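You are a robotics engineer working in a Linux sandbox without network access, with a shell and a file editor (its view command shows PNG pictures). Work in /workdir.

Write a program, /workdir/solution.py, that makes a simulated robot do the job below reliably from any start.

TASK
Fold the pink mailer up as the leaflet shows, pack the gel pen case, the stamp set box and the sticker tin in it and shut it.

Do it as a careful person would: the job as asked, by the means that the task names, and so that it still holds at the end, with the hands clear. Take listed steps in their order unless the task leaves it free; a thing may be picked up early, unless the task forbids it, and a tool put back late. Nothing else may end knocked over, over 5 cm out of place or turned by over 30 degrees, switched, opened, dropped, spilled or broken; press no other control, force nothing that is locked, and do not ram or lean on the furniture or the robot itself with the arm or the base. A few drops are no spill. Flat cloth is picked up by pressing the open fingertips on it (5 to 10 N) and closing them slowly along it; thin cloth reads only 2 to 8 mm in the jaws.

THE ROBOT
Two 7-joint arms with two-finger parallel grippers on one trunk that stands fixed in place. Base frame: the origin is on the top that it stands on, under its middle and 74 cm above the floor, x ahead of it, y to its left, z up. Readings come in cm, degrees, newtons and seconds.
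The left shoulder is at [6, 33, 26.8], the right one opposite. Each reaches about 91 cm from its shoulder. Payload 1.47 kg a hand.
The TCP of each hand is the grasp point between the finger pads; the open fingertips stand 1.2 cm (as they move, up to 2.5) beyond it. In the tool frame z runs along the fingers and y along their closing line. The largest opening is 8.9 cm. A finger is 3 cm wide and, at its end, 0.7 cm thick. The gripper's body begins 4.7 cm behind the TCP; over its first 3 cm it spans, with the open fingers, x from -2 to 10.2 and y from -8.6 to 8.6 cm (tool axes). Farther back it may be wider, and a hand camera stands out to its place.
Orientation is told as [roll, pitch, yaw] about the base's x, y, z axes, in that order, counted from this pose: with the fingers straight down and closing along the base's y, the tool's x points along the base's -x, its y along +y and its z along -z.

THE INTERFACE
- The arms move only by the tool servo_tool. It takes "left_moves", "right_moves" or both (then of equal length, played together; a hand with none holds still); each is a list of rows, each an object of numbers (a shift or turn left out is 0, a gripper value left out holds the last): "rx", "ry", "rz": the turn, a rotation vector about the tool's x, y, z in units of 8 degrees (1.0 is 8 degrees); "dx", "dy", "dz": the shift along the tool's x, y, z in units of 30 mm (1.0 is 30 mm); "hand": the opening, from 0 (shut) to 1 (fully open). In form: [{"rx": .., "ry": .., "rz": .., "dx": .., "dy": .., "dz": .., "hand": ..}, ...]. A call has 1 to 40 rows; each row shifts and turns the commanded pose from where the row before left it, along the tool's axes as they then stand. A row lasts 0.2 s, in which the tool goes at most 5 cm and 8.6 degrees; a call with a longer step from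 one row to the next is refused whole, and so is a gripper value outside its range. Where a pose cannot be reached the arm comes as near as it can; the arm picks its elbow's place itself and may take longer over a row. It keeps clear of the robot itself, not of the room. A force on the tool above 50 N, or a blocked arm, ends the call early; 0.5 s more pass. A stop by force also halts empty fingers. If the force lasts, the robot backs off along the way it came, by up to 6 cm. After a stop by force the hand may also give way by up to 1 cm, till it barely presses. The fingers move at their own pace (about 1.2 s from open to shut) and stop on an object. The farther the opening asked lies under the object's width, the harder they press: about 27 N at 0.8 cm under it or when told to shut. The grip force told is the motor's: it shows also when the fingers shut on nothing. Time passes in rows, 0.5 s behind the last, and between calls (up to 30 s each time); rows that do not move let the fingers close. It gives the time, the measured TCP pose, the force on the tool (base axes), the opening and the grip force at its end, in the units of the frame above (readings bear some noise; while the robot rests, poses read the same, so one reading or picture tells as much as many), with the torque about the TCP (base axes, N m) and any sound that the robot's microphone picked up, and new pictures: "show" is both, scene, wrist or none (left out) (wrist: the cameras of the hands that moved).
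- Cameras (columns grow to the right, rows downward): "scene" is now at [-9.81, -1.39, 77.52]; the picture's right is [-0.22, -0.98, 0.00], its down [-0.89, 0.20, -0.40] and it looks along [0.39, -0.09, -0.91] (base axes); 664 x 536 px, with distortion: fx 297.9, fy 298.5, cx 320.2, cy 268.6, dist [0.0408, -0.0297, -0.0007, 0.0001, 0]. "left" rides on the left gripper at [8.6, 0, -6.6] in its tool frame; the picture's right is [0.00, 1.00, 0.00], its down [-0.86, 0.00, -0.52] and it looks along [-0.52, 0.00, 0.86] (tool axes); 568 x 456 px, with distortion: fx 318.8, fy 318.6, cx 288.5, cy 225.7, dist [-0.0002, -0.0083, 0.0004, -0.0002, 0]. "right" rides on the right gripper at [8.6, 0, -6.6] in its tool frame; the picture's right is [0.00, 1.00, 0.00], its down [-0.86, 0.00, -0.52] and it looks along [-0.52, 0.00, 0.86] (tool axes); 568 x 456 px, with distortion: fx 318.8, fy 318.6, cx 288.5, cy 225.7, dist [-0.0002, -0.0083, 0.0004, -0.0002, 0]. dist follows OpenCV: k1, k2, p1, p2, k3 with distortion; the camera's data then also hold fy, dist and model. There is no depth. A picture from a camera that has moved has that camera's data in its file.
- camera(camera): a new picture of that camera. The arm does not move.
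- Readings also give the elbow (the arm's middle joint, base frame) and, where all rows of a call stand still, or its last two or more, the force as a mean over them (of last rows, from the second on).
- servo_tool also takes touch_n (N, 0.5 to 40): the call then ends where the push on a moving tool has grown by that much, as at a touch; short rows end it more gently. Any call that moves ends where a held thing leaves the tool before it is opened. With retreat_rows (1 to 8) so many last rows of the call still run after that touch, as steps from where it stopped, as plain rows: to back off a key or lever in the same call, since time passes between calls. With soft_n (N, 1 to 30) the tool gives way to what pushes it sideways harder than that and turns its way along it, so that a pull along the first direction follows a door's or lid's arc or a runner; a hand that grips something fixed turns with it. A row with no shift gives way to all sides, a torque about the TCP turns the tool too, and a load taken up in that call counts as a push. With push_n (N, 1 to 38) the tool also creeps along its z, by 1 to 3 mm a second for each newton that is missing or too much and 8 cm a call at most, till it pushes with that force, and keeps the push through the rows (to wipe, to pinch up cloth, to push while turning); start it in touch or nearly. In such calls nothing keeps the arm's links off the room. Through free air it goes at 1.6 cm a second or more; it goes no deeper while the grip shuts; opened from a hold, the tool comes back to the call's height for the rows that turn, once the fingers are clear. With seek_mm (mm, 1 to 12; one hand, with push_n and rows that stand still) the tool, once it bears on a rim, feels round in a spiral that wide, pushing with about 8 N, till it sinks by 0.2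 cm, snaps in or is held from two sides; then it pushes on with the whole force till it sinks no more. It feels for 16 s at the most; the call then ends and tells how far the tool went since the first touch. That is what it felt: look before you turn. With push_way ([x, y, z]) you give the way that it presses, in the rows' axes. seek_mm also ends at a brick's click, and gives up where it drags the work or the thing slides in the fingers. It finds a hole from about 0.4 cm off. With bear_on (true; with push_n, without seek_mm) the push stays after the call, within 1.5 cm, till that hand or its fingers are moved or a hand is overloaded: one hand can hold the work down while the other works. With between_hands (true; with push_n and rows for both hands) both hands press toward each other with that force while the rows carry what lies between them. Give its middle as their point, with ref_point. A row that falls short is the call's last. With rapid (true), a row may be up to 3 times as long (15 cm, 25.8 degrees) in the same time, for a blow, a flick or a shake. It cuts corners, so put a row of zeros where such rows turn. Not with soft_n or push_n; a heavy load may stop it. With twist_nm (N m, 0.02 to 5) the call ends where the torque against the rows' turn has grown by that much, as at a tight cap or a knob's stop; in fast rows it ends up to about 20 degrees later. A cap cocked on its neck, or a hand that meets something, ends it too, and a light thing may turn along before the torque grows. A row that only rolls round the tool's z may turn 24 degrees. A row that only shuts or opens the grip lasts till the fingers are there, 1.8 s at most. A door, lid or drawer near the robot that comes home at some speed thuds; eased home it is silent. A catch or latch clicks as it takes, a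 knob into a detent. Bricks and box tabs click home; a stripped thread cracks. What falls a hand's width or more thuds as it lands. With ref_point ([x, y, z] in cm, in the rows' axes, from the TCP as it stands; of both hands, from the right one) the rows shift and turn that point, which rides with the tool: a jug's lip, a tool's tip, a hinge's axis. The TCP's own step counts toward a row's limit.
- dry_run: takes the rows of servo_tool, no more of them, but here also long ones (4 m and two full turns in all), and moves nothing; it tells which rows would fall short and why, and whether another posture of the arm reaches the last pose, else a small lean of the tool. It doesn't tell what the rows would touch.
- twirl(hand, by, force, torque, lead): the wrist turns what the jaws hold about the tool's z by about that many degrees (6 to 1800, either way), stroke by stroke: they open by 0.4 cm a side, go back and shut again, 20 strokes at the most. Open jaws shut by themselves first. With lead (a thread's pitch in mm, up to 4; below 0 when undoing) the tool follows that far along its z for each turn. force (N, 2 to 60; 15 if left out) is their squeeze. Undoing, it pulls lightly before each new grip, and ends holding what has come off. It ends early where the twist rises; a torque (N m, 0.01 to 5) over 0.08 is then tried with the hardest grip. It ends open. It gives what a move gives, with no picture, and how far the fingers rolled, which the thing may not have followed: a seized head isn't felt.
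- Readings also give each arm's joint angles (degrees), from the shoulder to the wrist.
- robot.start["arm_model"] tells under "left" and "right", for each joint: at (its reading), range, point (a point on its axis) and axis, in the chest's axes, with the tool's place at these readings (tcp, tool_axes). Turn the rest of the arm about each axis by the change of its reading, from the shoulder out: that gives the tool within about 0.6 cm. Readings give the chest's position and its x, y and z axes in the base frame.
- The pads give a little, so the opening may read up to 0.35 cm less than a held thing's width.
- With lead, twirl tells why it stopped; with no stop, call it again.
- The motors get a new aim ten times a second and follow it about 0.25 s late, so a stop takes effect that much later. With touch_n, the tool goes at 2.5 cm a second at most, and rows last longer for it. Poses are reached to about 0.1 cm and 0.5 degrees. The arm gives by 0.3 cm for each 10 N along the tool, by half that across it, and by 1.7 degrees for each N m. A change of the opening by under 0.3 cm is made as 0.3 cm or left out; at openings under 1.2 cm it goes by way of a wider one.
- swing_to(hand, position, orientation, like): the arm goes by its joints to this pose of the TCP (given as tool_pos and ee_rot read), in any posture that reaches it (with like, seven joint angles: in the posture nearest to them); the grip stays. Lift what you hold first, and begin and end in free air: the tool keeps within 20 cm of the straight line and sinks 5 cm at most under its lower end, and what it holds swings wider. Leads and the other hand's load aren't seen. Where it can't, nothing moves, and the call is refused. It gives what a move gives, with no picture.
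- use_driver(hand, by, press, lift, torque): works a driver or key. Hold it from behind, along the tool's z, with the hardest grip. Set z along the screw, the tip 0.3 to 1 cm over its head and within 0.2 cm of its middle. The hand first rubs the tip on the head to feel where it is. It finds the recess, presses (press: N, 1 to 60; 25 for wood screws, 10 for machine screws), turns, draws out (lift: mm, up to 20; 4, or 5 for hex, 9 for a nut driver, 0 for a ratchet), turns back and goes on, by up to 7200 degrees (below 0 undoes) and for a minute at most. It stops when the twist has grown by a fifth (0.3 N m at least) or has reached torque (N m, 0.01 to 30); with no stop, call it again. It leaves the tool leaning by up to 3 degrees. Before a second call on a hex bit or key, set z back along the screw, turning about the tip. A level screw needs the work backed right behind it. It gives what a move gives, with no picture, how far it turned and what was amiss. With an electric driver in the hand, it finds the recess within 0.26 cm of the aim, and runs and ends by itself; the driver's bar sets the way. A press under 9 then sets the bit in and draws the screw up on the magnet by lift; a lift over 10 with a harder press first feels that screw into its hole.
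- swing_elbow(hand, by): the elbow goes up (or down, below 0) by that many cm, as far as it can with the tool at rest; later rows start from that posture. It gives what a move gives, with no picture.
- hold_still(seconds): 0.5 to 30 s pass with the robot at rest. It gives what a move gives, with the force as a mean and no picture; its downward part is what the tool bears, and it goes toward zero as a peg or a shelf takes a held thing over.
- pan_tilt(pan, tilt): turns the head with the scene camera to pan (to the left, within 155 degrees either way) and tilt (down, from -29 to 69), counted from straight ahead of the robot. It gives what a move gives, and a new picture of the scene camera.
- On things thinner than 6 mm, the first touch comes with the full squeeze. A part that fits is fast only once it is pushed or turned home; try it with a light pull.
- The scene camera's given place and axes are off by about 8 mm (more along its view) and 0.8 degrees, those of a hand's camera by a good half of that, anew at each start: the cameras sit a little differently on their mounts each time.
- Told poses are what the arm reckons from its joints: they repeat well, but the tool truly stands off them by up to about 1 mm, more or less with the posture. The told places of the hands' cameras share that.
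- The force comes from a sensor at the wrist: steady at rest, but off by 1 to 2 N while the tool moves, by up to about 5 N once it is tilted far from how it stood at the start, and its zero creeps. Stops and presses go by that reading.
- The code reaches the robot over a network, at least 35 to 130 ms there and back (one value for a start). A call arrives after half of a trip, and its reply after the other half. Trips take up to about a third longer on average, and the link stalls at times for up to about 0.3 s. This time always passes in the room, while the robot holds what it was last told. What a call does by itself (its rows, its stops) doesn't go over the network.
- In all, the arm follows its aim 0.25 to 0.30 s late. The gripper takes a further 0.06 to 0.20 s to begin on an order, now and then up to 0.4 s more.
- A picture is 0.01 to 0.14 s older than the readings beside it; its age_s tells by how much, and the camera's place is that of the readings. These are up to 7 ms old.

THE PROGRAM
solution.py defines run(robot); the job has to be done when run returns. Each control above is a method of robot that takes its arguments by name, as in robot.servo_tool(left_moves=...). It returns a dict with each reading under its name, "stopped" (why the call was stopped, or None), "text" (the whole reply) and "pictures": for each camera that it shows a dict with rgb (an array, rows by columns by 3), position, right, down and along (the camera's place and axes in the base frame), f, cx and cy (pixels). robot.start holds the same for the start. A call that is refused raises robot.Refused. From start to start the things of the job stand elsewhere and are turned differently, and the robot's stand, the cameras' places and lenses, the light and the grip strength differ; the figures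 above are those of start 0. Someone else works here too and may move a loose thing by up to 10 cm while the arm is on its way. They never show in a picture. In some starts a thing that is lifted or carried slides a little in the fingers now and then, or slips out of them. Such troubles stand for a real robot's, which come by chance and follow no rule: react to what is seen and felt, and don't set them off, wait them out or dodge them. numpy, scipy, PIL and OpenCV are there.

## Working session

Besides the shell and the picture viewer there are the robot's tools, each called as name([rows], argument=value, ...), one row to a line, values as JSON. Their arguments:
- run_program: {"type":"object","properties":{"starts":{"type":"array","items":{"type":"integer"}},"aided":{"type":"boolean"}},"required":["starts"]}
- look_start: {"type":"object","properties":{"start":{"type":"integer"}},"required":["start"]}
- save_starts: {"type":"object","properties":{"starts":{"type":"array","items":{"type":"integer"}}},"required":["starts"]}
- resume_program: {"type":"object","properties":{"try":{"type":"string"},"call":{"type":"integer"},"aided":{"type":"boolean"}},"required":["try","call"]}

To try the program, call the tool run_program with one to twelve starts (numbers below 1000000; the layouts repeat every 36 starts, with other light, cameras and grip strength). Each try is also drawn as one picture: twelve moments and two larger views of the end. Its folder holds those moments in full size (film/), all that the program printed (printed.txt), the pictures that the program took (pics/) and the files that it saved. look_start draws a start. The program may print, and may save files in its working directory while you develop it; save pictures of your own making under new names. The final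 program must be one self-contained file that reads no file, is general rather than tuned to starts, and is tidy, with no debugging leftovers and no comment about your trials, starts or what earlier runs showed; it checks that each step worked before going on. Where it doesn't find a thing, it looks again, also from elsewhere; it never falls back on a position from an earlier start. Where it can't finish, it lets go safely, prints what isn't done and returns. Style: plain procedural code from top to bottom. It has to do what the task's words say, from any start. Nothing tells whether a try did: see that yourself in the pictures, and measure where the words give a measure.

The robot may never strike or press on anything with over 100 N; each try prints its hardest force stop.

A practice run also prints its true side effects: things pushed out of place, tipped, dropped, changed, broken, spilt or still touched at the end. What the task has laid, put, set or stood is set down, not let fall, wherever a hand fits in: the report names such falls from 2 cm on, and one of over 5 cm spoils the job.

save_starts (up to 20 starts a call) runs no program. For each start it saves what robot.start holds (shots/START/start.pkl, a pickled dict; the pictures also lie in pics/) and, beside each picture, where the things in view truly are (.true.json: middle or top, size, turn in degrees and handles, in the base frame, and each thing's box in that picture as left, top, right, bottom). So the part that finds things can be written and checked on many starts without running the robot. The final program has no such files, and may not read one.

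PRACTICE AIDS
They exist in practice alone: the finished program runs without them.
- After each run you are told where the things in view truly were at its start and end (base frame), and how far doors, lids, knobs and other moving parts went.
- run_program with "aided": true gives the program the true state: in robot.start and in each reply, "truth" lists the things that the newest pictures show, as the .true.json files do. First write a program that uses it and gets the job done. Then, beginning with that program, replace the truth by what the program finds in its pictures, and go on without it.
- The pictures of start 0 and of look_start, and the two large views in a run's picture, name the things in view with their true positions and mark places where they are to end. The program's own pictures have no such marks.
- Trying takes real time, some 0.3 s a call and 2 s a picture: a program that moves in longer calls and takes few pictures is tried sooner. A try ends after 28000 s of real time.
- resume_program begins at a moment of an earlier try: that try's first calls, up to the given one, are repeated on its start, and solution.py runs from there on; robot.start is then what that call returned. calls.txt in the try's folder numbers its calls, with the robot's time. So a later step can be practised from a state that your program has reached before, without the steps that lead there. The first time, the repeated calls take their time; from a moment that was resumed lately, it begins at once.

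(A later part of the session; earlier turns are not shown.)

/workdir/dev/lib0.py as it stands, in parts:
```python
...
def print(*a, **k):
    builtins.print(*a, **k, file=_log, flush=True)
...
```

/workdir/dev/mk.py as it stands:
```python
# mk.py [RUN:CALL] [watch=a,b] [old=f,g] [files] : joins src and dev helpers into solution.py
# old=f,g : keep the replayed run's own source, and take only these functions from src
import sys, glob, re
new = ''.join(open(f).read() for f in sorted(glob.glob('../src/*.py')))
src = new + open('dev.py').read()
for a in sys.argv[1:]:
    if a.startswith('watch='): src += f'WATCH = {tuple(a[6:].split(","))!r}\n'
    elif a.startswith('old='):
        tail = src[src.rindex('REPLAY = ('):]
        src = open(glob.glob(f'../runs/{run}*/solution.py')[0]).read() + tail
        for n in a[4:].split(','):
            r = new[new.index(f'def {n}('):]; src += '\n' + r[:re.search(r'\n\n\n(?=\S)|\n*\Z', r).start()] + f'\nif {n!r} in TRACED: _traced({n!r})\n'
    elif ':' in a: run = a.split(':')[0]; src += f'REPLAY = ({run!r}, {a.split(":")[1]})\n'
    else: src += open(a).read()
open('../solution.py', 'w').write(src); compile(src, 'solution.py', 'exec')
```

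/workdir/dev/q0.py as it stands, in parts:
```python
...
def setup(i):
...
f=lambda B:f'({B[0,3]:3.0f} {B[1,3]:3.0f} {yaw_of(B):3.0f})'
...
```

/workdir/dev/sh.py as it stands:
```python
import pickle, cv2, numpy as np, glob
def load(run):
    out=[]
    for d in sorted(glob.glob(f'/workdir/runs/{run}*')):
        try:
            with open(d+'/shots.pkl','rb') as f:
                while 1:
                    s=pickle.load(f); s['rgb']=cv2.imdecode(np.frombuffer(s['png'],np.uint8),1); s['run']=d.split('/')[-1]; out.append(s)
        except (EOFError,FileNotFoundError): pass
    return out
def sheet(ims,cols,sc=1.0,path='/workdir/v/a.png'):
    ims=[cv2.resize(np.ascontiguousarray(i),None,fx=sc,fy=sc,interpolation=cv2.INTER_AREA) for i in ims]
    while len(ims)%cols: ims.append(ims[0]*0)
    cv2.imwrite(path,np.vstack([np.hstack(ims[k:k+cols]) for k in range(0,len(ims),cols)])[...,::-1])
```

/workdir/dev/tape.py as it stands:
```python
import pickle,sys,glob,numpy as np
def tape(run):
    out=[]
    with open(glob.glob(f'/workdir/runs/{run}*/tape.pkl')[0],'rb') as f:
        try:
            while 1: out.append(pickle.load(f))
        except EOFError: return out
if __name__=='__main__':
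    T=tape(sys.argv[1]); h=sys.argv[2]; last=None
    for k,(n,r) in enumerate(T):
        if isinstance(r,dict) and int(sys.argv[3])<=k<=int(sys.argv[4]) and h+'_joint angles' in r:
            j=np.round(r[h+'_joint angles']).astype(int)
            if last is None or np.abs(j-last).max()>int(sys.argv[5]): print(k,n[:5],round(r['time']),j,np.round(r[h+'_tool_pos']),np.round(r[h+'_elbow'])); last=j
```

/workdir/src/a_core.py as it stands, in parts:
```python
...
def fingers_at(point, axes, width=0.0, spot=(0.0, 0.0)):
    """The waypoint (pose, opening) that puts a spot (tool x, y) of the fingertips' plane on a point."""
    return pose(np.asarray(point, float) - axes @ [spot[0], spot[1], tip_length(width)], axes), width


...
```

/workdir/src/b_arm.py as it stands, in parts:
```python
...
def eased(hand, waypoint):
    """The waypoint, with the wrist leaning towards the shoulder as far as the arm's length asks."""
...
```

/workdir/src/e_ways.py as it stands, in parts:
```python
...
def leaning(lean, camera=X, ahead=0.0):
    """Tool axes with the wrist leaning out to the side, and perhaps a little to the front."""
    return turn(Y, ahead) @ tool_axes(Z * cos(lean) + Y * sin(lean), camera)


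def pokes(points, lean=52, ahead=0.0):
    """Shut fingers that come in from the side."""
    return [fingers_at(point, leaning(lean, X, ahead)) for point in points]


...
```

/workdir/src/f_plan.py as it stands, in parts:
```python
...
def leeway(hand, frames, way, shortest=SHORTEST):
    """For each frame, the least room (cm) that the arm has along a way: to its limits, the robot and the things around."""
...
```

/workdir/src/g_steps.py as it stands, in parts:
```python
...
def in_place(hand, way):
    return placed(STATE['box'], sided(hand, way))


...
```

View /workdir/runs/100_start436/film.png

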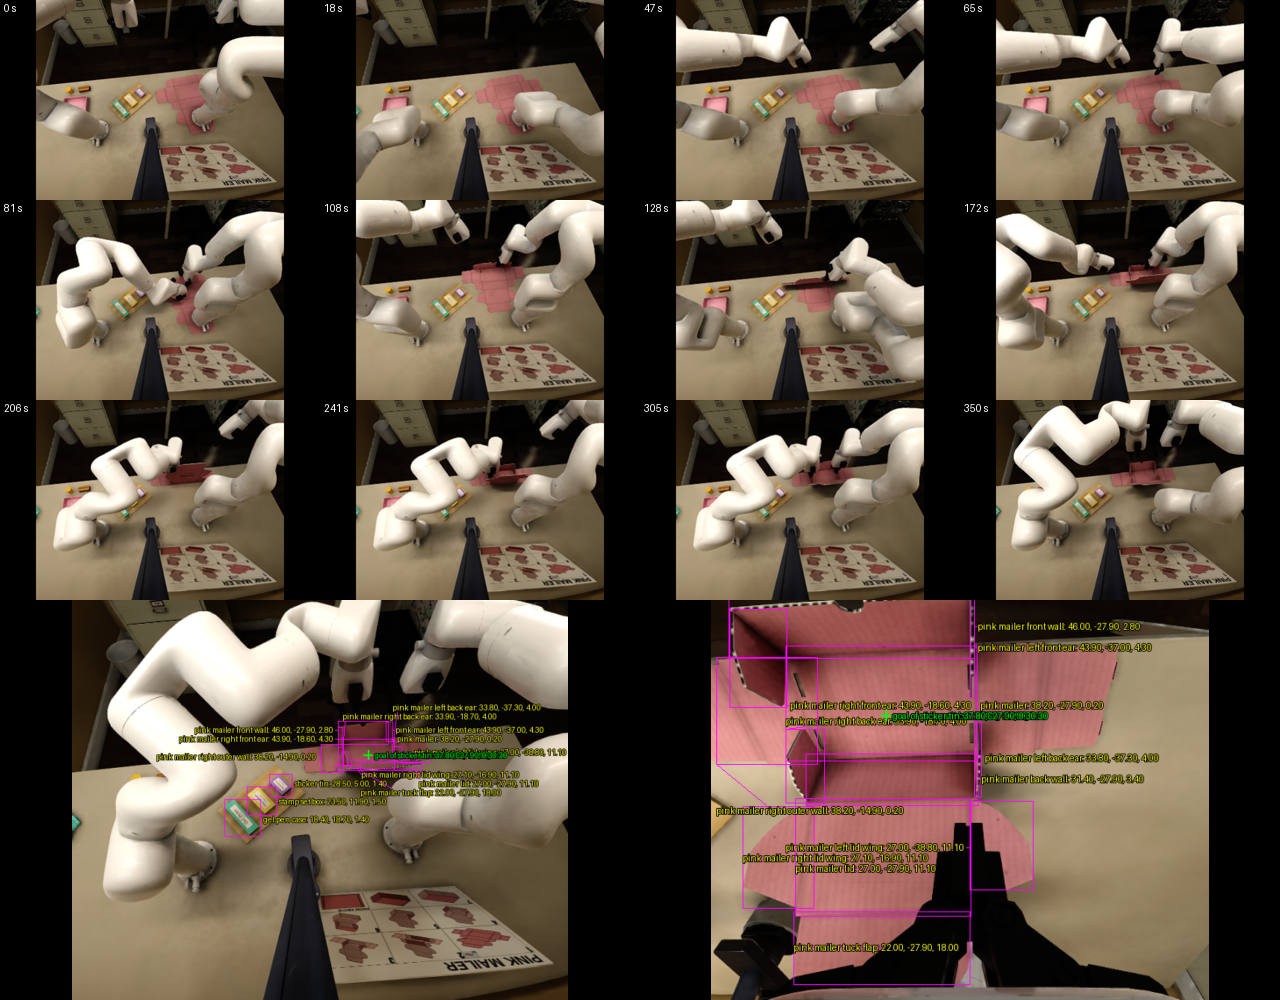

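```bash
cd /workdir/dev; cat fz.py; python3 fz.py 100_start436 124 143 | cut -c1-260; echo; python3 fz.py 100_start433 100 130 | cut -c1-200 | head -5; grep -n 'roll_side' ../runs/100_start43[37]/log.txt
```

```text
from tape import *
T=tape(sys.argv[1])
for k in range(int(sys.argv[2]),int(sys.argv[3])+1):
    r=T[k][1]
    if isinstance(r,dict) and 'left_tool_pos' in r: print(k,T[k][0][:3],*[f"{h[0]}{np.round(r[h+'_tool_pos'],2)} F{np.round(r[h+'_wrist_force']).astype(int)} w{r[h+'_gripper_width']:.1f}"+(f" {np.round(r[h+'_joint angles']).astype(int)}" if h in sys.argv[4:] else '') for h in('left','right')])
125 ser l[ 38.8  -17.95   3.66] F[0 0 2] w0.3 r[ 43.85 -45.33  24.18] F[0 0 0] w0.0
126 ser l[ 38.8  -17.97   3.66] F[-1  2  4] w0.3 r[ 43.85 -45.33  24.19] F[0 1 0] w0.0
127 ser l[ 38.79 -18.03   3.62] F[-2  2  8] w0.3 r[ 43.85 -45.33  24.19] F[0 0 0] w0.0
128 ser l[ 38.79 -18.03   3.62] F[-2  2  7] w0.3 r[ 43.85 -45.33  24.19] F[0 0 0] w0.0
129 ser l[ 38.8  -18.04   3.62] F[-3  2  9] w0.3 r[ 43.85 -45.33  24.19] F[0 0 0] w0.0
130 ser l[ 38.8  -18.07   3.61] F[-3  3 11] w0.3 r[ 43.85 -45.33  24.19] F[0 0 0] w0.0
131 ser l[ 38.79 -18.1    3.6 ] F[-4  3 12] w0.3 r[ 43.85 -45.33  24.2 ] F[0 0 0] w0.0
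132 ser l[ 38.8  -18.09   3.58] F[-3  2 12] w0.3 r[ 43.85 -45.33  24.19] F[0 0 1] w0.0
133 ser l[ 38.84 -18.1    3.51] F[-4  2 12] w0.3 r[ 43.85 -45.32  24.2 ] F[0 0 0] w0.0
134 ser l[ 38.83 -18.08   3.45] F[-3  2 12] w0.3 r[ 43.85 -45.33  24.19] F[0 1 0] w0.0
135 ser l[ 38.76 -17.94   3.42] F[0 0 1] w0.3 r[ 43.85 -45.33  24.18] F[0 1 0] w0.0
136 ser l[ 38.79 -17.94   3.43] F[0 0 0] w0.3 r[ 37.78 -54.72  12.73] F[0 0 0] w0.0
137 ser l[ 38.8  -17.4    4.86] F[0 0 0] w0.3 r[ 37.78 -54.66  12.75] F[0 1 1] w0.0
138 ser l[ 38.81 -17.41   4.84] F[0 0 0] w0.3 r[ 37.89 -50.32   4.56] F[0 0 1] w0.0
139 ser l[ 38.79 -18.23   4.71] F[0 0 2] w0.3 r[ 37.89 -50.31   4.55] F[0 0 1] w0.0
140 ser l[ 38.78 -18.19   4.68] F[0 0 1] w0.3 r[ 38.08 -41.37  12.22] F[0 0 1] w5.0
141 ser l[ 38.78 -18.19   4.68] F[0 0 1] w0.3 r[ 38.5  -36.53   3.4 ] F[0 0 0] w1.0
142 ser l[ 38.99 -17.96   4.68] F[1 3 1] w0.3 r[ 38.38 -36.66   3.41] F[-2 -4  1] w0.4
143 ser l[ 38.98 -17.97   4.68] F[1 3 1] w0.3 r[ 38.4  -36.66   3.37] F[-2 -5  8] w0.4

100 ser l[43.22 -9.99  3.57] F[1 0 3] w0.3 r[ 48.03 -24.23  13.22] F[0 0 0] w3.0
101 ser l[ 43.12 -10.01   3.56] F[0 0 3] w0.3 r[ 46.29 -37.41  24.14] F[0 0 0] w0.0
103 ser l[ 43.   -10.15   3.73] F[-2  0  5] w0.3 r[ 31.36 -23.69  12.8 ] F[4 2 2] w0.0
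104 hol l[ 43.   -10.15   3.73] F[-2  0  5] w0.3 r[ 31.34 -23.7   12.8 ] F[4 2 1] w0.0
105 ser l[ 43.09 -10.04   3.58] F[-1  0  5] w0.3 r[ 42.14 -37.17  16.41] F[1 1 1] w0.0
../runs/100_start433/log.txt:35:[218s c114] == roll_side right
../runs/100_start433/log.txt:40:[257s c140] == roll_side left
../runs/100_start437/log.txt:37:[228s c117] == roll_side right
../runs/100_start437/log.txt:42:[267s c143] == roll_side left
```

```bash
cd /workdir/dev; sed -n 130,143p ../runs/100_start436/calls.txt | cut -c1-200; python3 fz.py 100_start433 114 121; python3 fz.py 100_start437 117 124; python3 fz.py 100_start438 115 135; python3 mk.py 100_start436:135 watch=roll_side
```

```text
130 241.0 s servo_tool
131 241.8 s servo_tool
132 242.6 s servo_tool
133 243.4 s servo_tool
134 244.2 s servo_tool
135 245.4 s servo_tool
136 247.2 s servo_tool
137 248.4 s servo_tool
138 250.4 s servo_tool
139 251.9 s servo_tool
140 254.5 s servo_tool
141 259.7 s servo_tool
142 261.3 s servo_tool
143 262.1 s servo_tool
115 ser l[43.15 -9.99  3.58] F[-1  1  4] w0.3 r[ 39.31 -46.68  12.73] F[0 1 0] w0.0
116 ser l[43.29 -9.57  4.96] F[ 0  0 -1] w0.3 r[ 39.32 -46.67  12.73] F[1 1 0] w0.0
117 ser l[43.29 -9.56  4.96] F[0 0 0] w0.3 r[ 39.78 -42.35   4.49] F[0 1 0] w0.0
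118 ser l[ 43.22 -10.06   3.63] F[0 1 2] w0.3 r[ 39.77 -42.36   4.48] F[ 0  0 -1] w0.0
119 ser l[ 43.18 -10.04   3.6 ] F[1 0 3] w0.3 r[ 40.71 -33.27  12.1 ] F[0 0 0] w5.0
120 ser l[ 43.23 -10.02   3.6 ] F[1 0 2] w0.3 r[ 41.68 -28.44   3.74] F[-1 -1 12] w1.1
121 ser l[ 43.23 -10.01   3.6 ] F[1 1 3] w0.3 r[ 41.67 -28.49   3.69] F[ 0 -1 10] w1.0
118 ser l[ 43.35 -21.59   3.59] F[0 1 5] w0.3 r[ 42.84 -58.38  12.75] F[-1 -2  1] w0.0
119 ser l[ 43.35 -21.12   4.98] F[0 0 0] w0.3 r[ 42.76 -58.3   12.69] F[-1 -2  0] w0.0
120 ser l[ 43.36 -21.11   4.98] F[0 0 0] w0.3 r[ 42.89 -54.01   4.5 ] F[-1 -2  0] w0.0
121 ser l[ 43.45 -21.64   3.6 ] F[1 0 2] w0.3 r[ 42.87 -53.99   4.46] F[-2 -2  0] w0.0
122 ser l[ 43.4  -21.65   3.6 ] F[0 0 3] w0.3 r[ 43.05 -44.88  12.13] F[-1 -2  0] w5.0
123 ser l[ 43.45 -21.6    3.59] F[1 1 3] w0.3 r[ 43.43 -39.9    3.59] F[0 0 8] w1.2
124 ser l[ 43.44 -21.59   3.59] F[1 1 4] w0.3 r[ 43.44 -40.04   3.57] F[ 0 -2  7] w1.0
115 ser l[41.66 43.1  24.18] F[ 0 -1  0] w0.0 r[31.58 17.02  3.57] F[-1  0  0] w0.3
116 ser l[37.61 53.41 12.71] F[ 1 -1  0] w0.0 r[31.6  17.02  3.57] F[ 0 -1  0] w0.3
117 ser l[37.62 53.38 12.74] F[ 1 -1  0] w0.0 r[31.58 16.57  5.06] F[ 0  0 -1] w0.3
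118 ser l[37.04 49.11  4.44] F[1 0 0] w0.0 r[31.57 16.56  5.05] F[ 0 -1 -1] w0.3
119 ser l[37.01 49.17  4.45] F[1 0 0] w0.0 r[31.63 17.07  3.58] F[ 0 -2  1] w0.3
120 ser l[35.73 40.09 12.08] F[1 0 0] w5.0 r[31.6  17.08  3.58] F[ 0 -1  2] w0.3
121 ser l[35.25 35.24  3.37] F[ 0 -1  0] w1.0 r[31.58 17.06  3.58] F[0 1 0] w0.3
122 ser l[35.23 35.22  3.37] F[-1  0  0] w1.0 r[31.6  17.05  3.58] F[0 0 0] w0.3
123 ser l[35.23 35.22  3.36] F[-4  0  8] w1.0 r[31.6  17.05  3.58] F[ 1  0 -1] w0.3
124 ser l[35.23 35.21  3.38] F[ 0 -1  0] w3.0 r[31.58 17.09  3.58] F[0 0 0] w0.3
125 ser l[35.29 35.15 11.33] F[0 0 0] w3.0 r[31.61 17.07  3.6 ] F[0 0 0] w0.3
126 ser l[35.31 35.15 11.04] F[1 1 2] w0.7 r[31.58 17.06  3.61] F[0 0 0] w0.3
127 ser l[35.29 35.14 11.03] F[2 1 2] w0.7 r[31.58 17.06  3.61] F[-1 -1  1] w0.3
128 ser l[35.31 35.2   9.99] F[1 3 3] w0.7 r[31.59 17.02  3.6 ] F[-1 -1  1] w0.3
129 ser l[35.41 35.16  9.63] F[-1  0  9] w0.0 r[31.59 17.04  3.6 ] F[-1 -2  1] w0.3
130 ser l[35.42 35.21  9.56] F[-9  1 25] w0.0 r[31.57 17.05  3.6 ] F[ 0 -1  0] w0.3
131 ser l[35.14 35.12 11.35] F[0 0 0] w0.0 r[31.58 17.07  3.6 ] F[-1  0  0] w0.3
132 ser l[35.25 35.12 11.45] F[ 0 -1  0] w0.0 r[31.6  17.13  3.59] F[-2 -2  5] w0.3
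133 ser l[35.25 35.12 11.45] F[0 0 0] w0.0 r[31.62 17.18  3.57] F[ 0 -1  1] w0.3
134 ser l[35.04 35.2  11.58] F[ 0 -1  0] w0.0 r[31.62 17.18  3.56] F[-1 -1  7] w0.3
135 ser l[34.92 34.72  3.42] F[ 0 -1  0] w2.2 r[31.62 17.11  3.42] F[0 0 4] w0.3
```

resume_program(try="100_start436", call=135, aided=true)

```text
start 436: the program ran to its end; ended at 427 s after 236 calls; force stops 0; side effects: none; picture: runs/101_start436/film.png
truly, at the start (base frame, cm): pink mailer middle [26.1, -29.5, 0.2], turned 94.0 degrees; gel pen case middle [18.4, 18.7, 1.4], turned 37.0 degrees; pink mailer inside top [25.7, -29.6, 0.3], turned 94.0 degrees; stamp set box middle [23.5, 11.9, 1.5], turned 37.0 degrees; sticker tin middle [28.5, 5.0, 1.4], turned 37.0 degrees; pink mailer left front ear middle [35.9, -40.6, 0.2], turned to -0.0 degrees (shut 90.0, open 0.0); pink mailer front wall middle [35.1, -28.8, 0.2], turned to 0.0 degrees (shut 90.0, open 0.0); order board middle [23.5, 11.9, 0.3], turned 37.0 degrees; pink mailer right front ear middle [34.1, -17.1, 0.2], turned to -0.0 degrees (shut 90.0, open 0.0); pink mailer right inner wall middle [24.5, -9.3, 0.2], turned to 0.0 degrees (shut 90.0, open 0.0); pink mailer right wall top middle [24.8, -13.0, 0.2], turned to 0.0 degrees (shut 90.0, open 0.0); pink mailer back wall middle [17.0, -30.2, 0.2], turned to -0.0 degrees (shut 90.0, open 0.0)
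truly, at the end (base frame, cm): pink mailer middle [38.2, -27.7, 0.2], turned 90.0 degrees; gel pen case middle [18.4, 18.7, 1.4], turned 37.0 degrees; pink mailer inside top [37.8, -27.7, 0.3], turned 90.0 degrees; stamp set box middle [23.5, 11.9, 1.5], turned 37.0 degrees; sticker tin middle [28.5, 5.0, 1.4], turned 37.0 degrees; pink mailer right lid wing middle [26.9, -16.7, 11.0], turned to 1.0 degrees (shut 90.0, open 0.0); pink mailer left lid wing middle [26.8, -38.6, 10.9], turned to 0.3 degrees (shut 90.0, open 0.0); pink mailer right front ear middle [44.0, -18.4, 4.3], turned to 88.1 degrees (shut 90.0, open 0.0); pink mailer lid middle [26.8, -27.7, 10.9], turned to -17.3 degrees (shut 90.0, open 0.0); pink mailer right back ear middle [33.9, -18.5, 4.0], turned to 90.9 degrees (shut 90.0, open 0.0); pink mailer tuck flap middle [21.7, -27.6, 17.8], turned to -0.0 degrees (shut 90.0, open 0.0); pink mailer left front ear middle [43.9, -36.9, 4.3], turned to 92.1 degrees (shut 90.0, open 0.0); pink mailer left back ear middle [33.7, -37.1, 4.0], turned to 86.6 degrees (shut 90.0, open 0.0); pink mailer right outer wall middle [38.3, -14.8, 0.2], turned to 0.5 degrees (shut 90.0, open 0.0); pink mailer back wall middle [31.3, -27.7, 3.3], turned to 70.3 degrees (shut 90.0, open 0.0); pink mailer front wall middle [46.0, -27.8, 2.8], turned to 52.0 degrees (shut 90.0, open 0.0)
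truly, parts that move: pink mailer left front ear turns from 90 (shut) to 0 (open) degrees: -0 at the start, -0 to 162 on the way, 92.1 at the end; pink mailer front wall turns from 90 (shut) to 0 (open) degrees: 0 at the start, -43.9 to 89.8 on the way, 52 at the end; pink mailer right front ear turns from 90 (shut) to 0 (open) degrees: -0 at the start, -0 to 166.2 on the way, 88.1 at the end; pink mailer right inner wall turns from 90 (shut) to 0 (open) degrees: 0 at the start, 0 to 0.5 on the way, 0.4 at the end; pink mailer right wall top turns from 90 (shut) to 0 (open) degrees: 0 at the start, 0 to 0.6 on the way, 0.5 at the end; pink mailer back wall turns from 90 (shut) to 0 (open) degrees: -0 at the start, -0 to 137.2 on the way, 70.3 at the end; pink mailer right outer wall turns from 90 (shut) to 0 (open) degrees: -0 at the start, -1.5 to 1.2 on the way, 0.5 at the end; pink mailer right back ear turns from 90 (shut) to 0 (open) degrees: 0 at the start, -1.1 to 159.2 on the way, 90.9 at the end
Not done: folding the mailer, packing it, shutting it; the tabs of the right side have not clicked home.
```

```bash
cd /workdir/dev; head -40 ../runs/101_start436/log.txt | cut -c1-220; ls ../runs/101_start436/pics | head -20; cat v1.py; python3 - <<'EOF'
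from tape import *
T=tape('100_start436')
print(T[139][1]['text'][:1500])
EOF
```

```text
--- live 135 244.2 245.4
[245s c135] == roll_side right
[272s c137]   L(0.2 9.3 1.02 w0.3 F 0 0 0) R(0.6 -25.9 10.98 w0.0 F -0 0 1) (-0.0 0.1 z0.2 y1 t0) back=86.2 front=87.8
[274s c139]   L(0.2 9.5 2.49 w0.3 F 0 0 0) R(0.6 -25.8 11.00 w0.0 F -0 1 1) (-0.1 -0.6 z0.2 y4 t0) back=74.3 front=51.1 lfe=79
[275s c141]   L(0.2 9.5 2.50 w0.3 F -0 0 0) R(0.5 -24.8 2.80 w0.0 F -0 1 1) (0.3 -0.8 z0.2 y6 t0) back=73.8 front=50.8 lfe=78
[276s c143]   L(0.2 9.5 2.50 w0.3 F -0 0 0) R(0.6 -21.5 2.81 w0.0 F -0 0 1) (0.3 -0.8 z0.2 y6 t0) back=73.7 front=50.8 lfe=78 rbe=88
[278s c144] stopped: stopped in row 4 (left hand): the force on the tool changed by as much as was asked; the commanded pose now lies on the row's line, as far along as the tool got
[278s c145]   L(0.2 9.0 2.18 w0.3 F 0 -0 1) R(0.5 -21.5 2.79 w0.0 F -0 1 1) (0.5 -0.8 z0.2 y6 t0) front=56.3 lfe=85 rbe=88
[279s c147]   L(0.2 9.0 2.16 w0.3 F -0 -0 0) R(0.5 -21.3 4.89 w1.0 F -0 1 1) (0.6 -0.7 z0.2 y6 t0) front=56.4 lfe=85 rbe=88
[280s c149]   L(0.2 9.0 2.17 w0.3 F -0 0 0) R(0.5 -19.8 7.19 w2.0 F -0 0 1) (0.6 -0.7 z0.2 y6 t0) front=56.4 lfe=84 rbe=88
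[282s c151]   L(0.2 9.0 2.16 w0.3 F -0 0 0) R(0.4 -17.9 9.03 w3.0 F -0 0 1) (0.6 -0.7 z0.2 y6 t0) front=56.4 lfe=84 rbe=88
[283s c153]   L(0.2 9.0 2.16 w0.3 F 0 0 0) R(0.4 -15.3 10.16 w4.0 F 0 1 1) (0.6 -0.7 z0.2 y6 t0) front=56.4 lfe=84 rbe=88
[284s c155]   L(0.2 9.0 2.16 w0.3 F 0 0 0) R(0.4 -12.6 10.54 w5.0 F -0 0 0) (0.6 -0.7 z0.2 y6 t0) front=56.4 lfe=84 rbe=88
[285s c157]   L(0.2 9.0 2.17 w0.3 F 0 0 0) R(0.4 -10.9 9.42 w5.0 F -0 0 1) (0.6 -0.7 z0.2 y6 t0) front=56.3 lfe=84 rbe=88
[286s c159]   L(0.2 9.1 2.16 w0.3 F -0 -0 0) R(0.4 -9.5 8.81 w4.7 F 0 0 1) (0.6 -0.7 z0.2 y6 t0) front=56.3 lfe=84 rbe=88
[288s c161]   L(0.2 9.0 2.17 w0.3 F 0 0 0) R(0.5 -8.8 8.04 w4.7 F -0 0 0) (0.6 -0.8 z0.2 y6 t0) front=56.3 lfe=84 rbe=88
[289s c163]   L(0.2 9.0 2.17 w0.3 F 0 0 0) R(0.5 -8.7 6.59 w4.4 F -0 -0 0) (0.6 -0.8 z0.2 y6 t0) front=56.3 lfe=84 rbe=88
[290s c165]   L(0.2 9.0 2.17 w0.3 F -0 0 0) R(0.5 -8.6 5.77 w4.4 F -0 -0 0) (0.6 -0.8 z0.2 y6 t0) front=56.3 lfe=84 rbe=88
[291s c167]   L(0.2 9.0 2.17 w0.3 F -0 0 0) R(0.5 -8.5 4.19 w3.9 F 0 -0 -0) (0.6 -0.8 z0.2 y6 t0) front=56.3 lfe=84 rbe=89
[293s c169]   L(0.2 9.0 2.17 w0.3 F -0 0 0) R(0.5 -8.3 2.31 w3.5 F 0 -0 -0) (0.5 -0.8 z0.2 y6 t0) front=56.3 lfe=84 rbe=95
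[294s c171]   L(0.2 9.0 2.17 w0.3 F -0 0 0) R(0.5 -8.4 1.86 w3.1 F 0 -0 0) (0.5 -0.7 z0.2 y6 t0) front=56.3 lfe=84 rbe=97
[296s c173]   L(0.2 9.0 2.17 w0.3 F -0 0 0) R(0.5 -8.4 0.93 w2.8 F -0 -1 -0) (0.5 -0.7 z0.2 y6 t0) front=56.3 lfe=84 rbe=99
[297s c175]   L(0.2 9.0 2.17 w0.3 F -0 0 0) R(0.5 -8.6 0.91 w2.5 F -0 -1 0) (0.5 -0.7 z0.2 y6 t0) front=56.3 lfe=84 rbe=98
[298s c177]   L(0.2 9.0 2.17 w0.3 F -0 0 0) R(0.5 -8.7 0.92 w2.2 F 0 -0 0) (0.5 -0.7 z0.2 y6 t0) front=56.3 lfe=84 rbe=98
[300s c179]   L(0.2 9.0 2.17 w0.3 F -0 0 0) R(0.5 -8.9 0.91 w1.9 F 0 -0 -0) (0.5 -0.7 z0.2 y6 t0) front=56.3 lfe=84 rbe=97
[301s c181]   L(0.2 9.0 2.17 w0.3 F 0 0 0) R(0.5 -9.0 0.92 w1.6 F -0 -1 0) (0.5 -0.7 z0.2 y6 t0) front=56.3 lfe=84 rbe=98
[302s c183]   L(0.2 9.0 2.17 w0.3 F -0 0 0) R(0.5 -9.1 0.91 w1.3 F 0 0 -0) (0.5 -0.7 z0.2 y6 t0) front=56.3 lfe=84 rbe=99
[304s c185]   L(0.2 9.0 2.17 w0.3 F -0 0 0) R(0.5 -9.2 0.92 w1.0 F -0 -1 0) (0.5 -0.7 z0.2 y6 t0) front=56.3 lfe=84 rbe=99
[305s c186] side right width 0.36 clicks 0
[306s c188]   L(0.4 9.3 2.15 w0.3 F 1 3 0) R(0.5 -9.4 0.92 w0.3 F -1 -4 5) (0.5 0.0 z0.2 y4 t0) front=56.8 rbe=89
[309s c191]   L(0.2 9.0 2.20 w0.3 F 0 0 0) R(0.5 -9.2 9.01 w3.0 F 0 -0 0) (0.3 -0.6 z0.2 y4 t0) front=56.3 lbe=89 lfe=86 rbe=88
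[310s c193]   L(0.2 9.0 2.20 w0.3 F 0 1 0) R(0.5 -9.2 8.66 w0.0 F 0 -0 0) (0.3 -0.6 z0.2 y4 t0) front=56.3 lbe=89 lfe=86 rbe=88
[312s c196]   L(0.2 9.0 2.21 w0.3 F 0 1 0) R(0.5 -9.2 7.54 w0.0 F 0 -0 -0) (0.3 -0.6 z0.2 y4 t0) front=56.3 lbe=89 lfe=86 rbe=88
[313s c198]   L(0.2 9.0 2.21 w0.3 F -0 0 0) R(0.5 -9.2 6.87 w0.0 F 0 0 -0) (0.3 -0.6 z0.2 y4 t0) front=56.3 lbe=89 lfe=86 rbe=88
[314s c200]   L(0.2 9.0 2.21 w0.3 F 0 0 0) R(0.5 -9.2 6.26 w0.0 F 0 -0 -0) (0.3 -0.6 z0.2 y4 t0) front=56.3 lbe=89 lfe=85 rbe=88
[316s c202]   L(0.2 9.0 2.21 w0.3 F 0 1 0) R(0.5 -9.2 5.66 w0.0 F -0 -0 0) (0.3 -0.6 z0.2 y4 t0) front=56.3 lbe=89 lfe=85 rbe=88
[316s c204]   L(0.2 9.0 2.21 w0.3 F 0 0 0) R(0.5 -9.2 5.09 w0.0 F -0 -0 0) (0.3 -0.6 z0.2 y4 t0) front=56.3 lbe=89 lfe=85 rbe=88
[318s c206]   L(0.2 9.0 2.21 w0.3 F 0 0 0) R(0.5 -9.2 4.51 w0.0 F -0 -0 -0) (0.3 -0.6 z0.2 y4 t0) front=56.3 lbe=89 lfe=85 rbe=88
[319s c208]   L(0.2 9.0 2.21 w0.3 F 0 0 1) R(0.5 -9.2 3.89 w0.0 F 0 0 1) (0.3 -0.6 z0.2 y4 t0) front=56.3 lbe=89 lfe=85 rbe=88
[320s c210]   L(0.2 9.0 2.21 w0.3 F 0 0 0) R(0.5 -9.2 3.25 w0.0 F 0 -0 -0) (0.3 -0.6 z0.2 y4 t0) front=56.3 lbe=89 lfe=85 rbe=88
169_scene.json
169_scene.png
171_scene.json
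171_scene.png
173_scene.json
173_scene.png
175_scene.json
175_scene.png
177_scene.json
177_scene.png
179_scene.json
179_scene.png
181_scene.json
181_scene.png
183_scene.json
183_scene.png
185_scene.json
185_scene.png
187_scene.json
187_scene.png
from off import *
ims=[]
for a in sys.argv[1:]:
    run,c=a.split(':'); s=next(s for s in load(run) if s['call']==int(c)); STATE['mount']=s['mount']; p=old(s); B=tbox(s)
    B,folds,_,share=fit_mailer([p],B,s['folds']); print(a,round(share,2),len(outline(p,B,folds)[0]),err(B,tbox(s)),'pink',np.median(p['pink'][silhouette(p,B,folds)*p['free']>0]).round(2))
    ims.append(overlay(p,B,folds))
sheet(ims,3 if len(ims)>4 else 2,0.85)
time: 251.9
left_tool_pos: [38.79, -18.23, 4.71]
left_ee_rot: [2.7, -3.5, 178.3]
left_wrist_force: [0.4, 0.1, 1.9]
left_ft_torque: [0.04, 0.0, 0.0]
left_gripper_width: 0.28
left_gripper_force: 21.6
left_joint angles: [87.9, 47.6, -41.4, 90.7, 41.1, 57.3, 30.4]
left_elbow: [10.4, 8.8, 43.61]
right_tool_pos: [37.89, -50.31, 4.55]
right_ee_rot: [-42.0, -4.0, 178.0]
right_wrist_force: [-0.3, 0.3, 0.8]
right_ft_torque: [-0.11, -0.02, -0.03]
right_gripper_width: 0.0
right_gripper_force: 19.7
right_joint angles: [-35.1, 22.5, -9.8, 124.4, 32.5, 71.0, -63.1]
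right_elbow: [18.6, -42.9, 51.9]
left joints allow a turn about the tool's z of: [260.0, -150.0]
chest position: [0.0, -0.02, 26.79]
chest axes: [[1.0, 0.0, 0.0], [0.0, 1.0, 0.0], [0.0, 0.0, 1.0]]
head pan, tilt: [-6.9, 67.5]
stopped in row 4 (left hand): the force on the tool changed by as much as was asked; the commanded pose now lies on the row's line, as far along as the tool got
```

```bash
cd /workdir/dev; head -32 ../runs/100_start438/log.txt | cut -c1-220; grep -h 'calibrated' ../runs/100_*/log.txt ../runs/09*/log.txt | cut -c1-30 | awk '{print $4}' | sort | uniq -c; cat off.py
```

```text
[10s c5] survey [0.52, 0.41, 0.45]
[17s c9] survey [0.52, 0.41, 0.45]
[26s c13] survey [0.52, 0.41, 0.56]
[36s c17] survey [0.52, 0.48, 0.56]
[36s c17] == drag
[36s c17] lead left 6 [array([20.,  9., 40.])] None
[47s c20] look r ok 0.98 moved(0.1 0.1 -0) | true (-0.2 0.2 z0.2 y0 t0)
[51s c22] look r ok 0.94 moved(-0.2 0.2 0) | true (-0.0 0.0 z0.2 y0 t0)
[51s c22] calibrated 2 0.96 {'left': array([0., 0., 0., 0., 0., 0.]), 'right': array([ 0.1, -0.2,  0.2,  0.1, -0.4, -0.3])}
[51s c22] == raise_front left
[51s c22]   pin 3 6 5.0 -4.5
[59s c25] look l ok 0.96 moved(0.2 0.4 0) | true (-0.4 -0.3 z0.2 y-0 t0)
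[66s c32] look l ok 0.95 moved(0.0 0.0 0) | true (-0.4 -0.3 z0.2 y-0 t0)
[86s c43] plan tuck 11 [array([37., 15., 10.])] (np.float64(1.6), np.float64(4.4))
[94s c44]   tilt 0.0
[96s c45] == raise_back left
[99s c48] look r ok 0.93 moved(0.5 -0.2 -1) | true (-0.4 0.1 z0.2 y0 t0)
[99s c48]   pin back 0
[118s c59]   tip 110 0.48 [-1. -0. 16.]
[120s c60]   tip 120 0.48 [-3. -1. 14.]
[120s c61]   tip 130 0.48 [-2. -1.  7.]
[139s c67] look r ok 0.95 moved(-0.0 0.0 -1) back=64 | true (-0.4 0.0 z0.2 y1 t0) back=66
[139s c67] plan inner 7 [array([33., 26., -9.])] (np.float64(2.5), np.float64(3.3))
[144s c68]   tilt 0.0
[148s c71] look r ok 0.97 moved(-0.1 -0.0 0) back=65 | true (-0.3 0.1 z0.2 y1 t0) back=67
[148s c71] == fold_ears right
[173s c79] look r ok 0.88 moved(0.0 -0.0 0) back=79 | true (-0.3 0.1 z0.2 y1 t0) back=79
[173s c79] == take_ears right
[189s c92]   pressed 10 8 0.06 1.25
[194s c95] look l ok 0.93 moved(0.6 0.1 1) | true (-0.8 0.2 z0.2 y0 t0)
[194s c95] == bend_lid_back left
[206s c100] look l ok 0.93 moved(-0.1 0.2 0) lid=-26 | true (-0.8 0.1 z0.2 y-0 t0) front=83 back=83 lid=-14
      7 2
      6 3
     29 4
# offline helpers
import sys, glob, time; sys.path.insert(0,'/workdir/dev')
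import numpy as np, cv2
def note(*a): print(*a)
for f in sorted(glob.glob('/workdir/src/*.py')): exec(open(f).read())
from sh import load, sheet
STATE.update(clicks=0,folds={},items={},pinch=4.0,mount={h:np.zeros(6) for h in HANDS})
def old(s):
    if 'balls' in s: return prepared(s)
    cam=pose(s['position'],np.column_stack([s['right'],s['down'],s['along']]))
    T,w=s['aim'][s['hand']]; b=hand_balls(w); y=33*SIDE[s['hand']]
    balls=np.vstack([np.c_[apply(T,b[:,:3]),b[:,3]]]+[[[6,q,z,6.5] for z in range(0,30,4)] for q in(33,-33)])
    return prepared(dict(s,balls=balls))
def tr(s,n='pink mailer'):
    return next((t for t in s['truth'] if t['name']==n),None)
def tbox(s):
    m=tr(s); return flat_pose(*m['centre'][:2],m['yaw']%180-90) if m else None
def err(B,T):
    d=inverse(T)@B; return f'({d[0,3]:5.2f} {d[1,3]:5.2f} {yaw_of(d):4.1f})'
def overlay(p,B,folds,reach=0.4):
    im=p['rgb'].copy(); im[p['free']<.5]=im[p['free']<.5]//2+np.uint8([0,0,70])
    for n,T in panel_poses(folds).items():
        cv2.polylines(im,[np.clip(project(p,apply(B@T,[(x,y,.15) for x,y in PANELS[n][3]]))*16,-3e4,3e4).astype(np.int32)],True,(0,255,255),1,cv2.LINE_AA,4)
    for e in match_edges(p,B,folds,None,reach)[2]: cv2.circle(im,(int(e[0]+.5),int(e[1]+.5)),1,(255,255,0),-1)
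    return im
```

View /workdir/runs/100_start438/film.png

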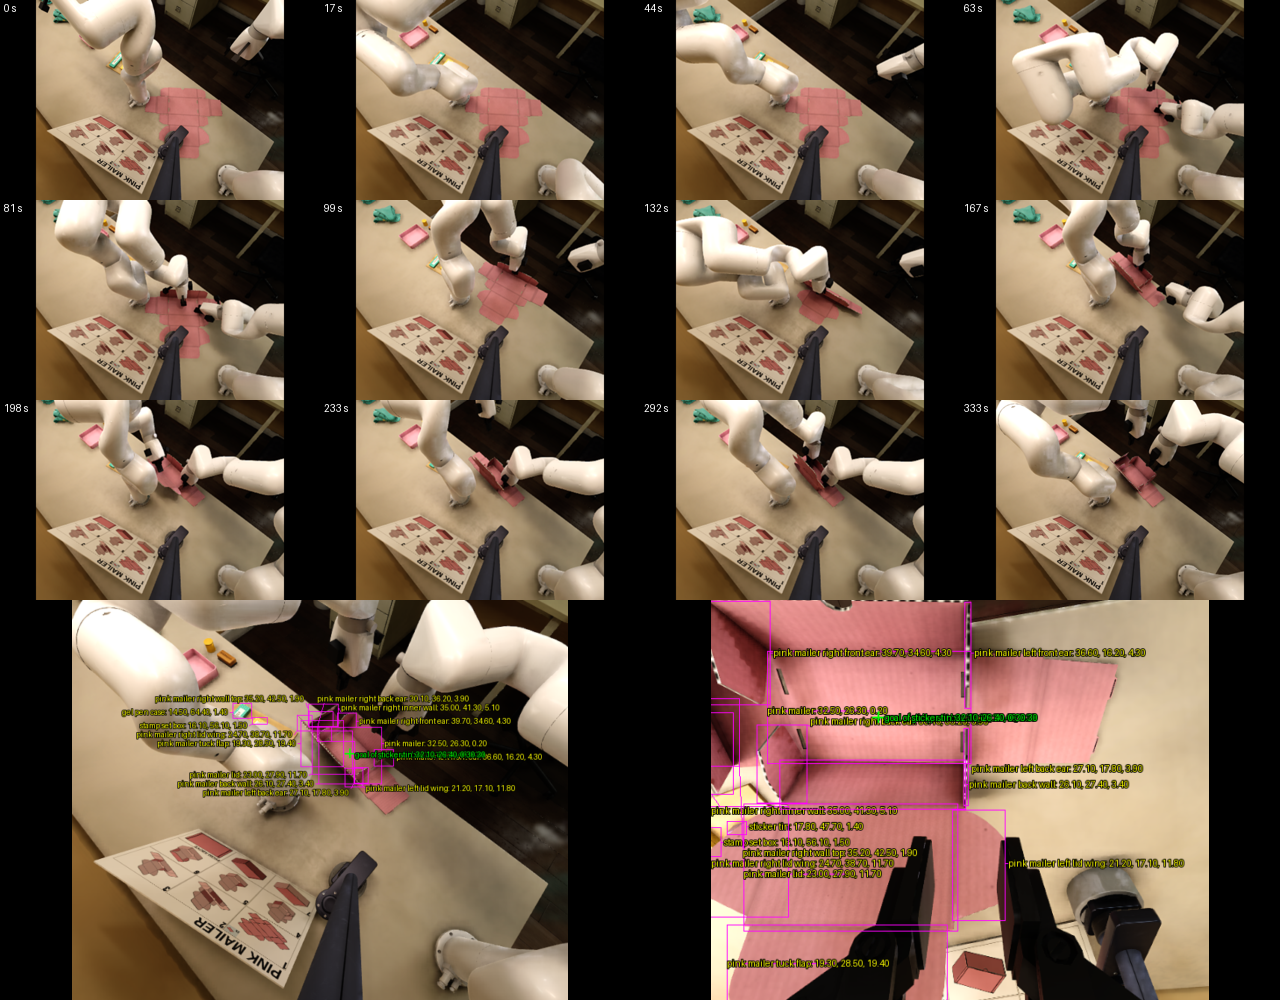

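```bash
cd /workdir/dev; cat q12.py; cat lay.py | head -30; grep -H 'calibrated 2' ../runs/100_*/log.txt ../runs/09*/log.txt | cut -c1-170
```

```text
from q0 import *
import off
o=''
for i in range(36):
    B=setup(i); STATE['box']=B
    c=min(starting_unease(h,B[None])[0] for h in HANDS)
    if c>3:
        hand,spot=max(((hand,spot) for hand in HANDS for spot in ON_FLOOR),key=lambda c:dragging_leeway(*c)); p=plan_drag(hand,spot)
        print(i,f(B),round(c),hand,int(spot is not ON_FLOOR[0]),f(p[-1]) if p else '',STATE['planned'])
import json, numpy as np
def things(i):
    T={}
    for k in ['scene','left','right']:
        for t in json.load(open(f'/workdir/shots/{i}/pics/000_{k}.true.json'))['things']: T[t['name']]=t
    return T
if __name__=='__main__':
    names=set()
    for i in range(36):
        T=things(i); names|=set(T); m=T['pink mailer']
        f=lambda n:('%3.0f %3.0f %3.0f'%(*T[n]['centre'][:2],T[n]['yaw'])) if n in T else '     ?     '
        print('%2d M %3.0f %3.0f %3.0f'%(i,*m['centre'][:2],(m['yaw'])%180-90),'| B',f('order board'),'| P',f('gel pen case'),'| S',f('stamp set box'),'| T',f('sticker tin'),'|',[T[n]['size'] for n in ('gel pen case','stamp set box','sticker tin') if n in T] if i%9==0 else '')
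    print([n for n in names if 'pink mailer' not in n])
../runs/100_start438/log.txt:[51s c22] calibrated 2 0.96 {'left': array([0., 0., 0., 0., 0., 0.]), 'right': array([ 0.1, -0.2,  0.2,  0.1, -0.4, -0.3])}
../runs/097_start11/log.txt:[69s c39] calibrated 2 0.93 {'left': array([ 0.2, -0.3,  1.2,  0.3, -0.1, -0.3]), 'right': array([0., 0., 0., 0., 0., 0.])}
../runs/097_start11/log.txt:[120s c70] calibrated 2 0.92 {'left': array([ 0.2, -0.3,  1.3,  0.3, -0. , -0.3]), 'right': array([0., 0., 0., 0., 0., 0.])}
../runs/097_start11/log.txt:[175s c103] calibrated 2 0.92 {'left': array([ 0.2, -0.3,  1.3,  0.2, -0. , -0.2]), 'right': array([0., 0., 0., 0., 0., 0.])}
../runs/097_start11/log.txt:[232s c137] calibrated 2 0.92 {'left': array([ 0.2, -0.3,  1.3,  0.2, -0. , -0.3]), 'right': array([0., 0., 0., 0., 0., 0.])}
../runs/097_start11/log.txt:[288s c170] calibrated 2 0.91 {'left': array([ 0.4, -0.2,  1.2,  0.2, -0.4, -0.1]), 'right': array([0., 0., 0., 0., 0., 0.])}
../runs/098_start407/log.txt:[61s c36] calibrated 2 0.95 {'left': array([-0. ,  0.2, -1. ,  0.2,  0.4, -0.1]), 'right': array([0., 0., 0., 0., 0., 0.])}
```

```bash
cd /workdir/dev; cat q0.py; cat > q13.py <<'EOF'
from q0 import *
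import off
V={'OVER':OVERLOOK,'LOOK':LOOKOUT,'H1':pokes([(12,18,28)],15),'H2':pokes([(8,6,36)],0),'FRONT':[pad(13.4,4,13,3)],'F2':[pad(16,10,22,10)],'F3':[fingers_at([16,8,20],leaning(15,-Y))], 'L2':pokes([(16,14,22)],20)}
print(list(V))
for i in range(36):
    B=setup(i); STATE['box']=B
    r={h:[leeway(h,np.eye(4)[None],[eased(h,in_place(h,w)[0])])[0] for w in V.values()] for h in HANDS}
    if min(min(r[h][:2]) for h in HANDS)<0.5: print(i,f(B),*[h[0]+' '.join('%3.0f'%v for v in r[h]) for h in HANDS],sep=' | ')
EOF
python3 q13.py
```

```text
from off import *
import pickle, lay
def setup(i):
    st=pickle.load(open(f'../shots/{i}/start.pkl','rb')); STATE['reply']=st; load_arms(st); STATE['mount']['scene']=np.zeros(6)
    p=prepared(dict(st['pictures']['scene'],hand='scene',balls=np.vstack([robot_balls(h)*[1,1,1,1.25] for h in HANDS]+[[[-7,0,z,6] for z in range(0,60,4)]])))
    T=lay.things(i); m=T['pink mailer']; B=flat_pose(*m['centre'][:2],m['yaw']%180-90)
    STATE['items']={n:flat_pose(*T[n]['centre'][:2],T[n]['yaw'],BOARD) for n in ITEMS}
    map_room([p],B)
    # truth for the board, caddy
    cells=plane(MAP_CORNER,MAP_SIZE,1.0,0.0); S=STATE['items']['stamp set box']; q=apply(inverse(S),cells); mask=(abs(q[...,0])<8.3)&(abs(q[...,1])<13.3)
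    STATE['room']['low']=ndimage.distance_transform_edt(~mask)-ndimage.distance_transform_edt(mask)
    mask=np.zeros_like(mask); mask[0,0]=1
    for n in ('caddy','burnisher'):
        if n in T: q=apply(inverse(flat_pose(*T[n]['centre'][:2],T[n]['yaw'])),cells); mask|=(abs(q[...,0])<T[n]['size'][0]/2+.5)&(abs(q[...,1])<T[n]['size'][1]/2+.5)
    STATE['room']['tall']=ndimage.distance_transform_edt(~mask)-ndimage.distance_transform_edt(mask)
    return B
f=lambda B:f'({B[0,3]:3.0f} {B[1,3]:3.0f} {yaw_of(B):3.0f})'
if __name__=='__main__':
  for i in map(int,sys.argv[1:]):
    B=setup(i); t=time.time(); lead='right' if B[1,3]<0 else 'left'
    out=f'{i:2d} {f(B)} lift '+' '.join(f'{h[0]}{lifting_unease(h,B[None]).min():.0f}/{lifting_unease(h,B[None]).argmin()}' for h in (lead,OTHER[lead]))
    for lying,fn in ((FLAT,lambda F:tipping_unease(lead,F).min(0)),(WALLED,lambda F:walls_unease(lead,F)),(FORMED,lambda F:closing_unease(lead,F))):
        STATE['box']=B; path=plan_slide(lead,lying); B=path[-1] if path else B
        out+=f" | {f(B) if path else '     stay    '} p{STATE['planned'][0]:4.1f} u{fn(B[None])[0]:3.0f} c{crowding(B[None],lying)[0]:3.0f}"
    print(out,f'{time.time()-t:.0f}s',flush=True)
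['OVER', 'LOOK', 'H1', 'H2', 'FRONT', 'F2', 'F3', 'L2']
0 | ( 29 -28  35) | l -0  11  15   1  -0  -1  18  17 | r  5  16  12  17  16  20  10  14
6 | ( 20   9  40) | l -2 -13  -7   6   2  -0   2  -2 | r 16  20  11   6  12   9  12  11
8 | ( 29 -22 -17) | l 12  19   9   1   5   1   5   8 | r  0  11  16  14  12  14  17  20
10 | ( 25 -18 -34) | l 14  16   6   1   8   1   5   6 | r -8  -2   4   8   7   8  10   9
11 | ( 18 -16 -45) | l 11  16   7   2   6   3   6   7 | r -7 -10  -6  -1  -3  -3  -1  -2
12 | ( 26 -23 -34) | l 10  12   2   1   2   1   1   1 | r -7   3   8   8   9  10  13  12
13 | ( 20 -22  -2) | l  4  18  20   2   4   6  16  21 | r -6   8  13   7   8  11  14  16
15 | ( 24 -19 -14) | l 11  23  15   2   8   6  12  15 | r -5   6  11  10  11  13  15  15
21 | ( 26 -21 -28) | l 11  16   6   1   5   1   4   6 | r -7   3   9   9  10  11  14  13
23 | ( 23 -31  32) | l -5   7  13   1   1  -1  13  15 | r  4  20  16  12  11  19  10  18
24 | ( 28 -29  31) | l -0  12  16   1  -1  -1  17  18 | r  5  17  13  17  15  21  10  15
26 | ( 28 -27  39) | l -1   8  14   1   1  -0  18  15 | r  5  17  12  17  15  21  10  15
28 | ( 36 -36  37) | l  0  10  14   1   0  -1   9  16 | r  4   7   4  12  22  14   8   6
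33 | ( 25 -24 -36) | l 10  11   1   1   1   1   1   1 | r -8   2   8   7   8  10  12  12
34 | ( 30 -20 -25) | l 15  15   6   1   5   1   3   5 | r -2   7  13  14  10  13  18  17
```

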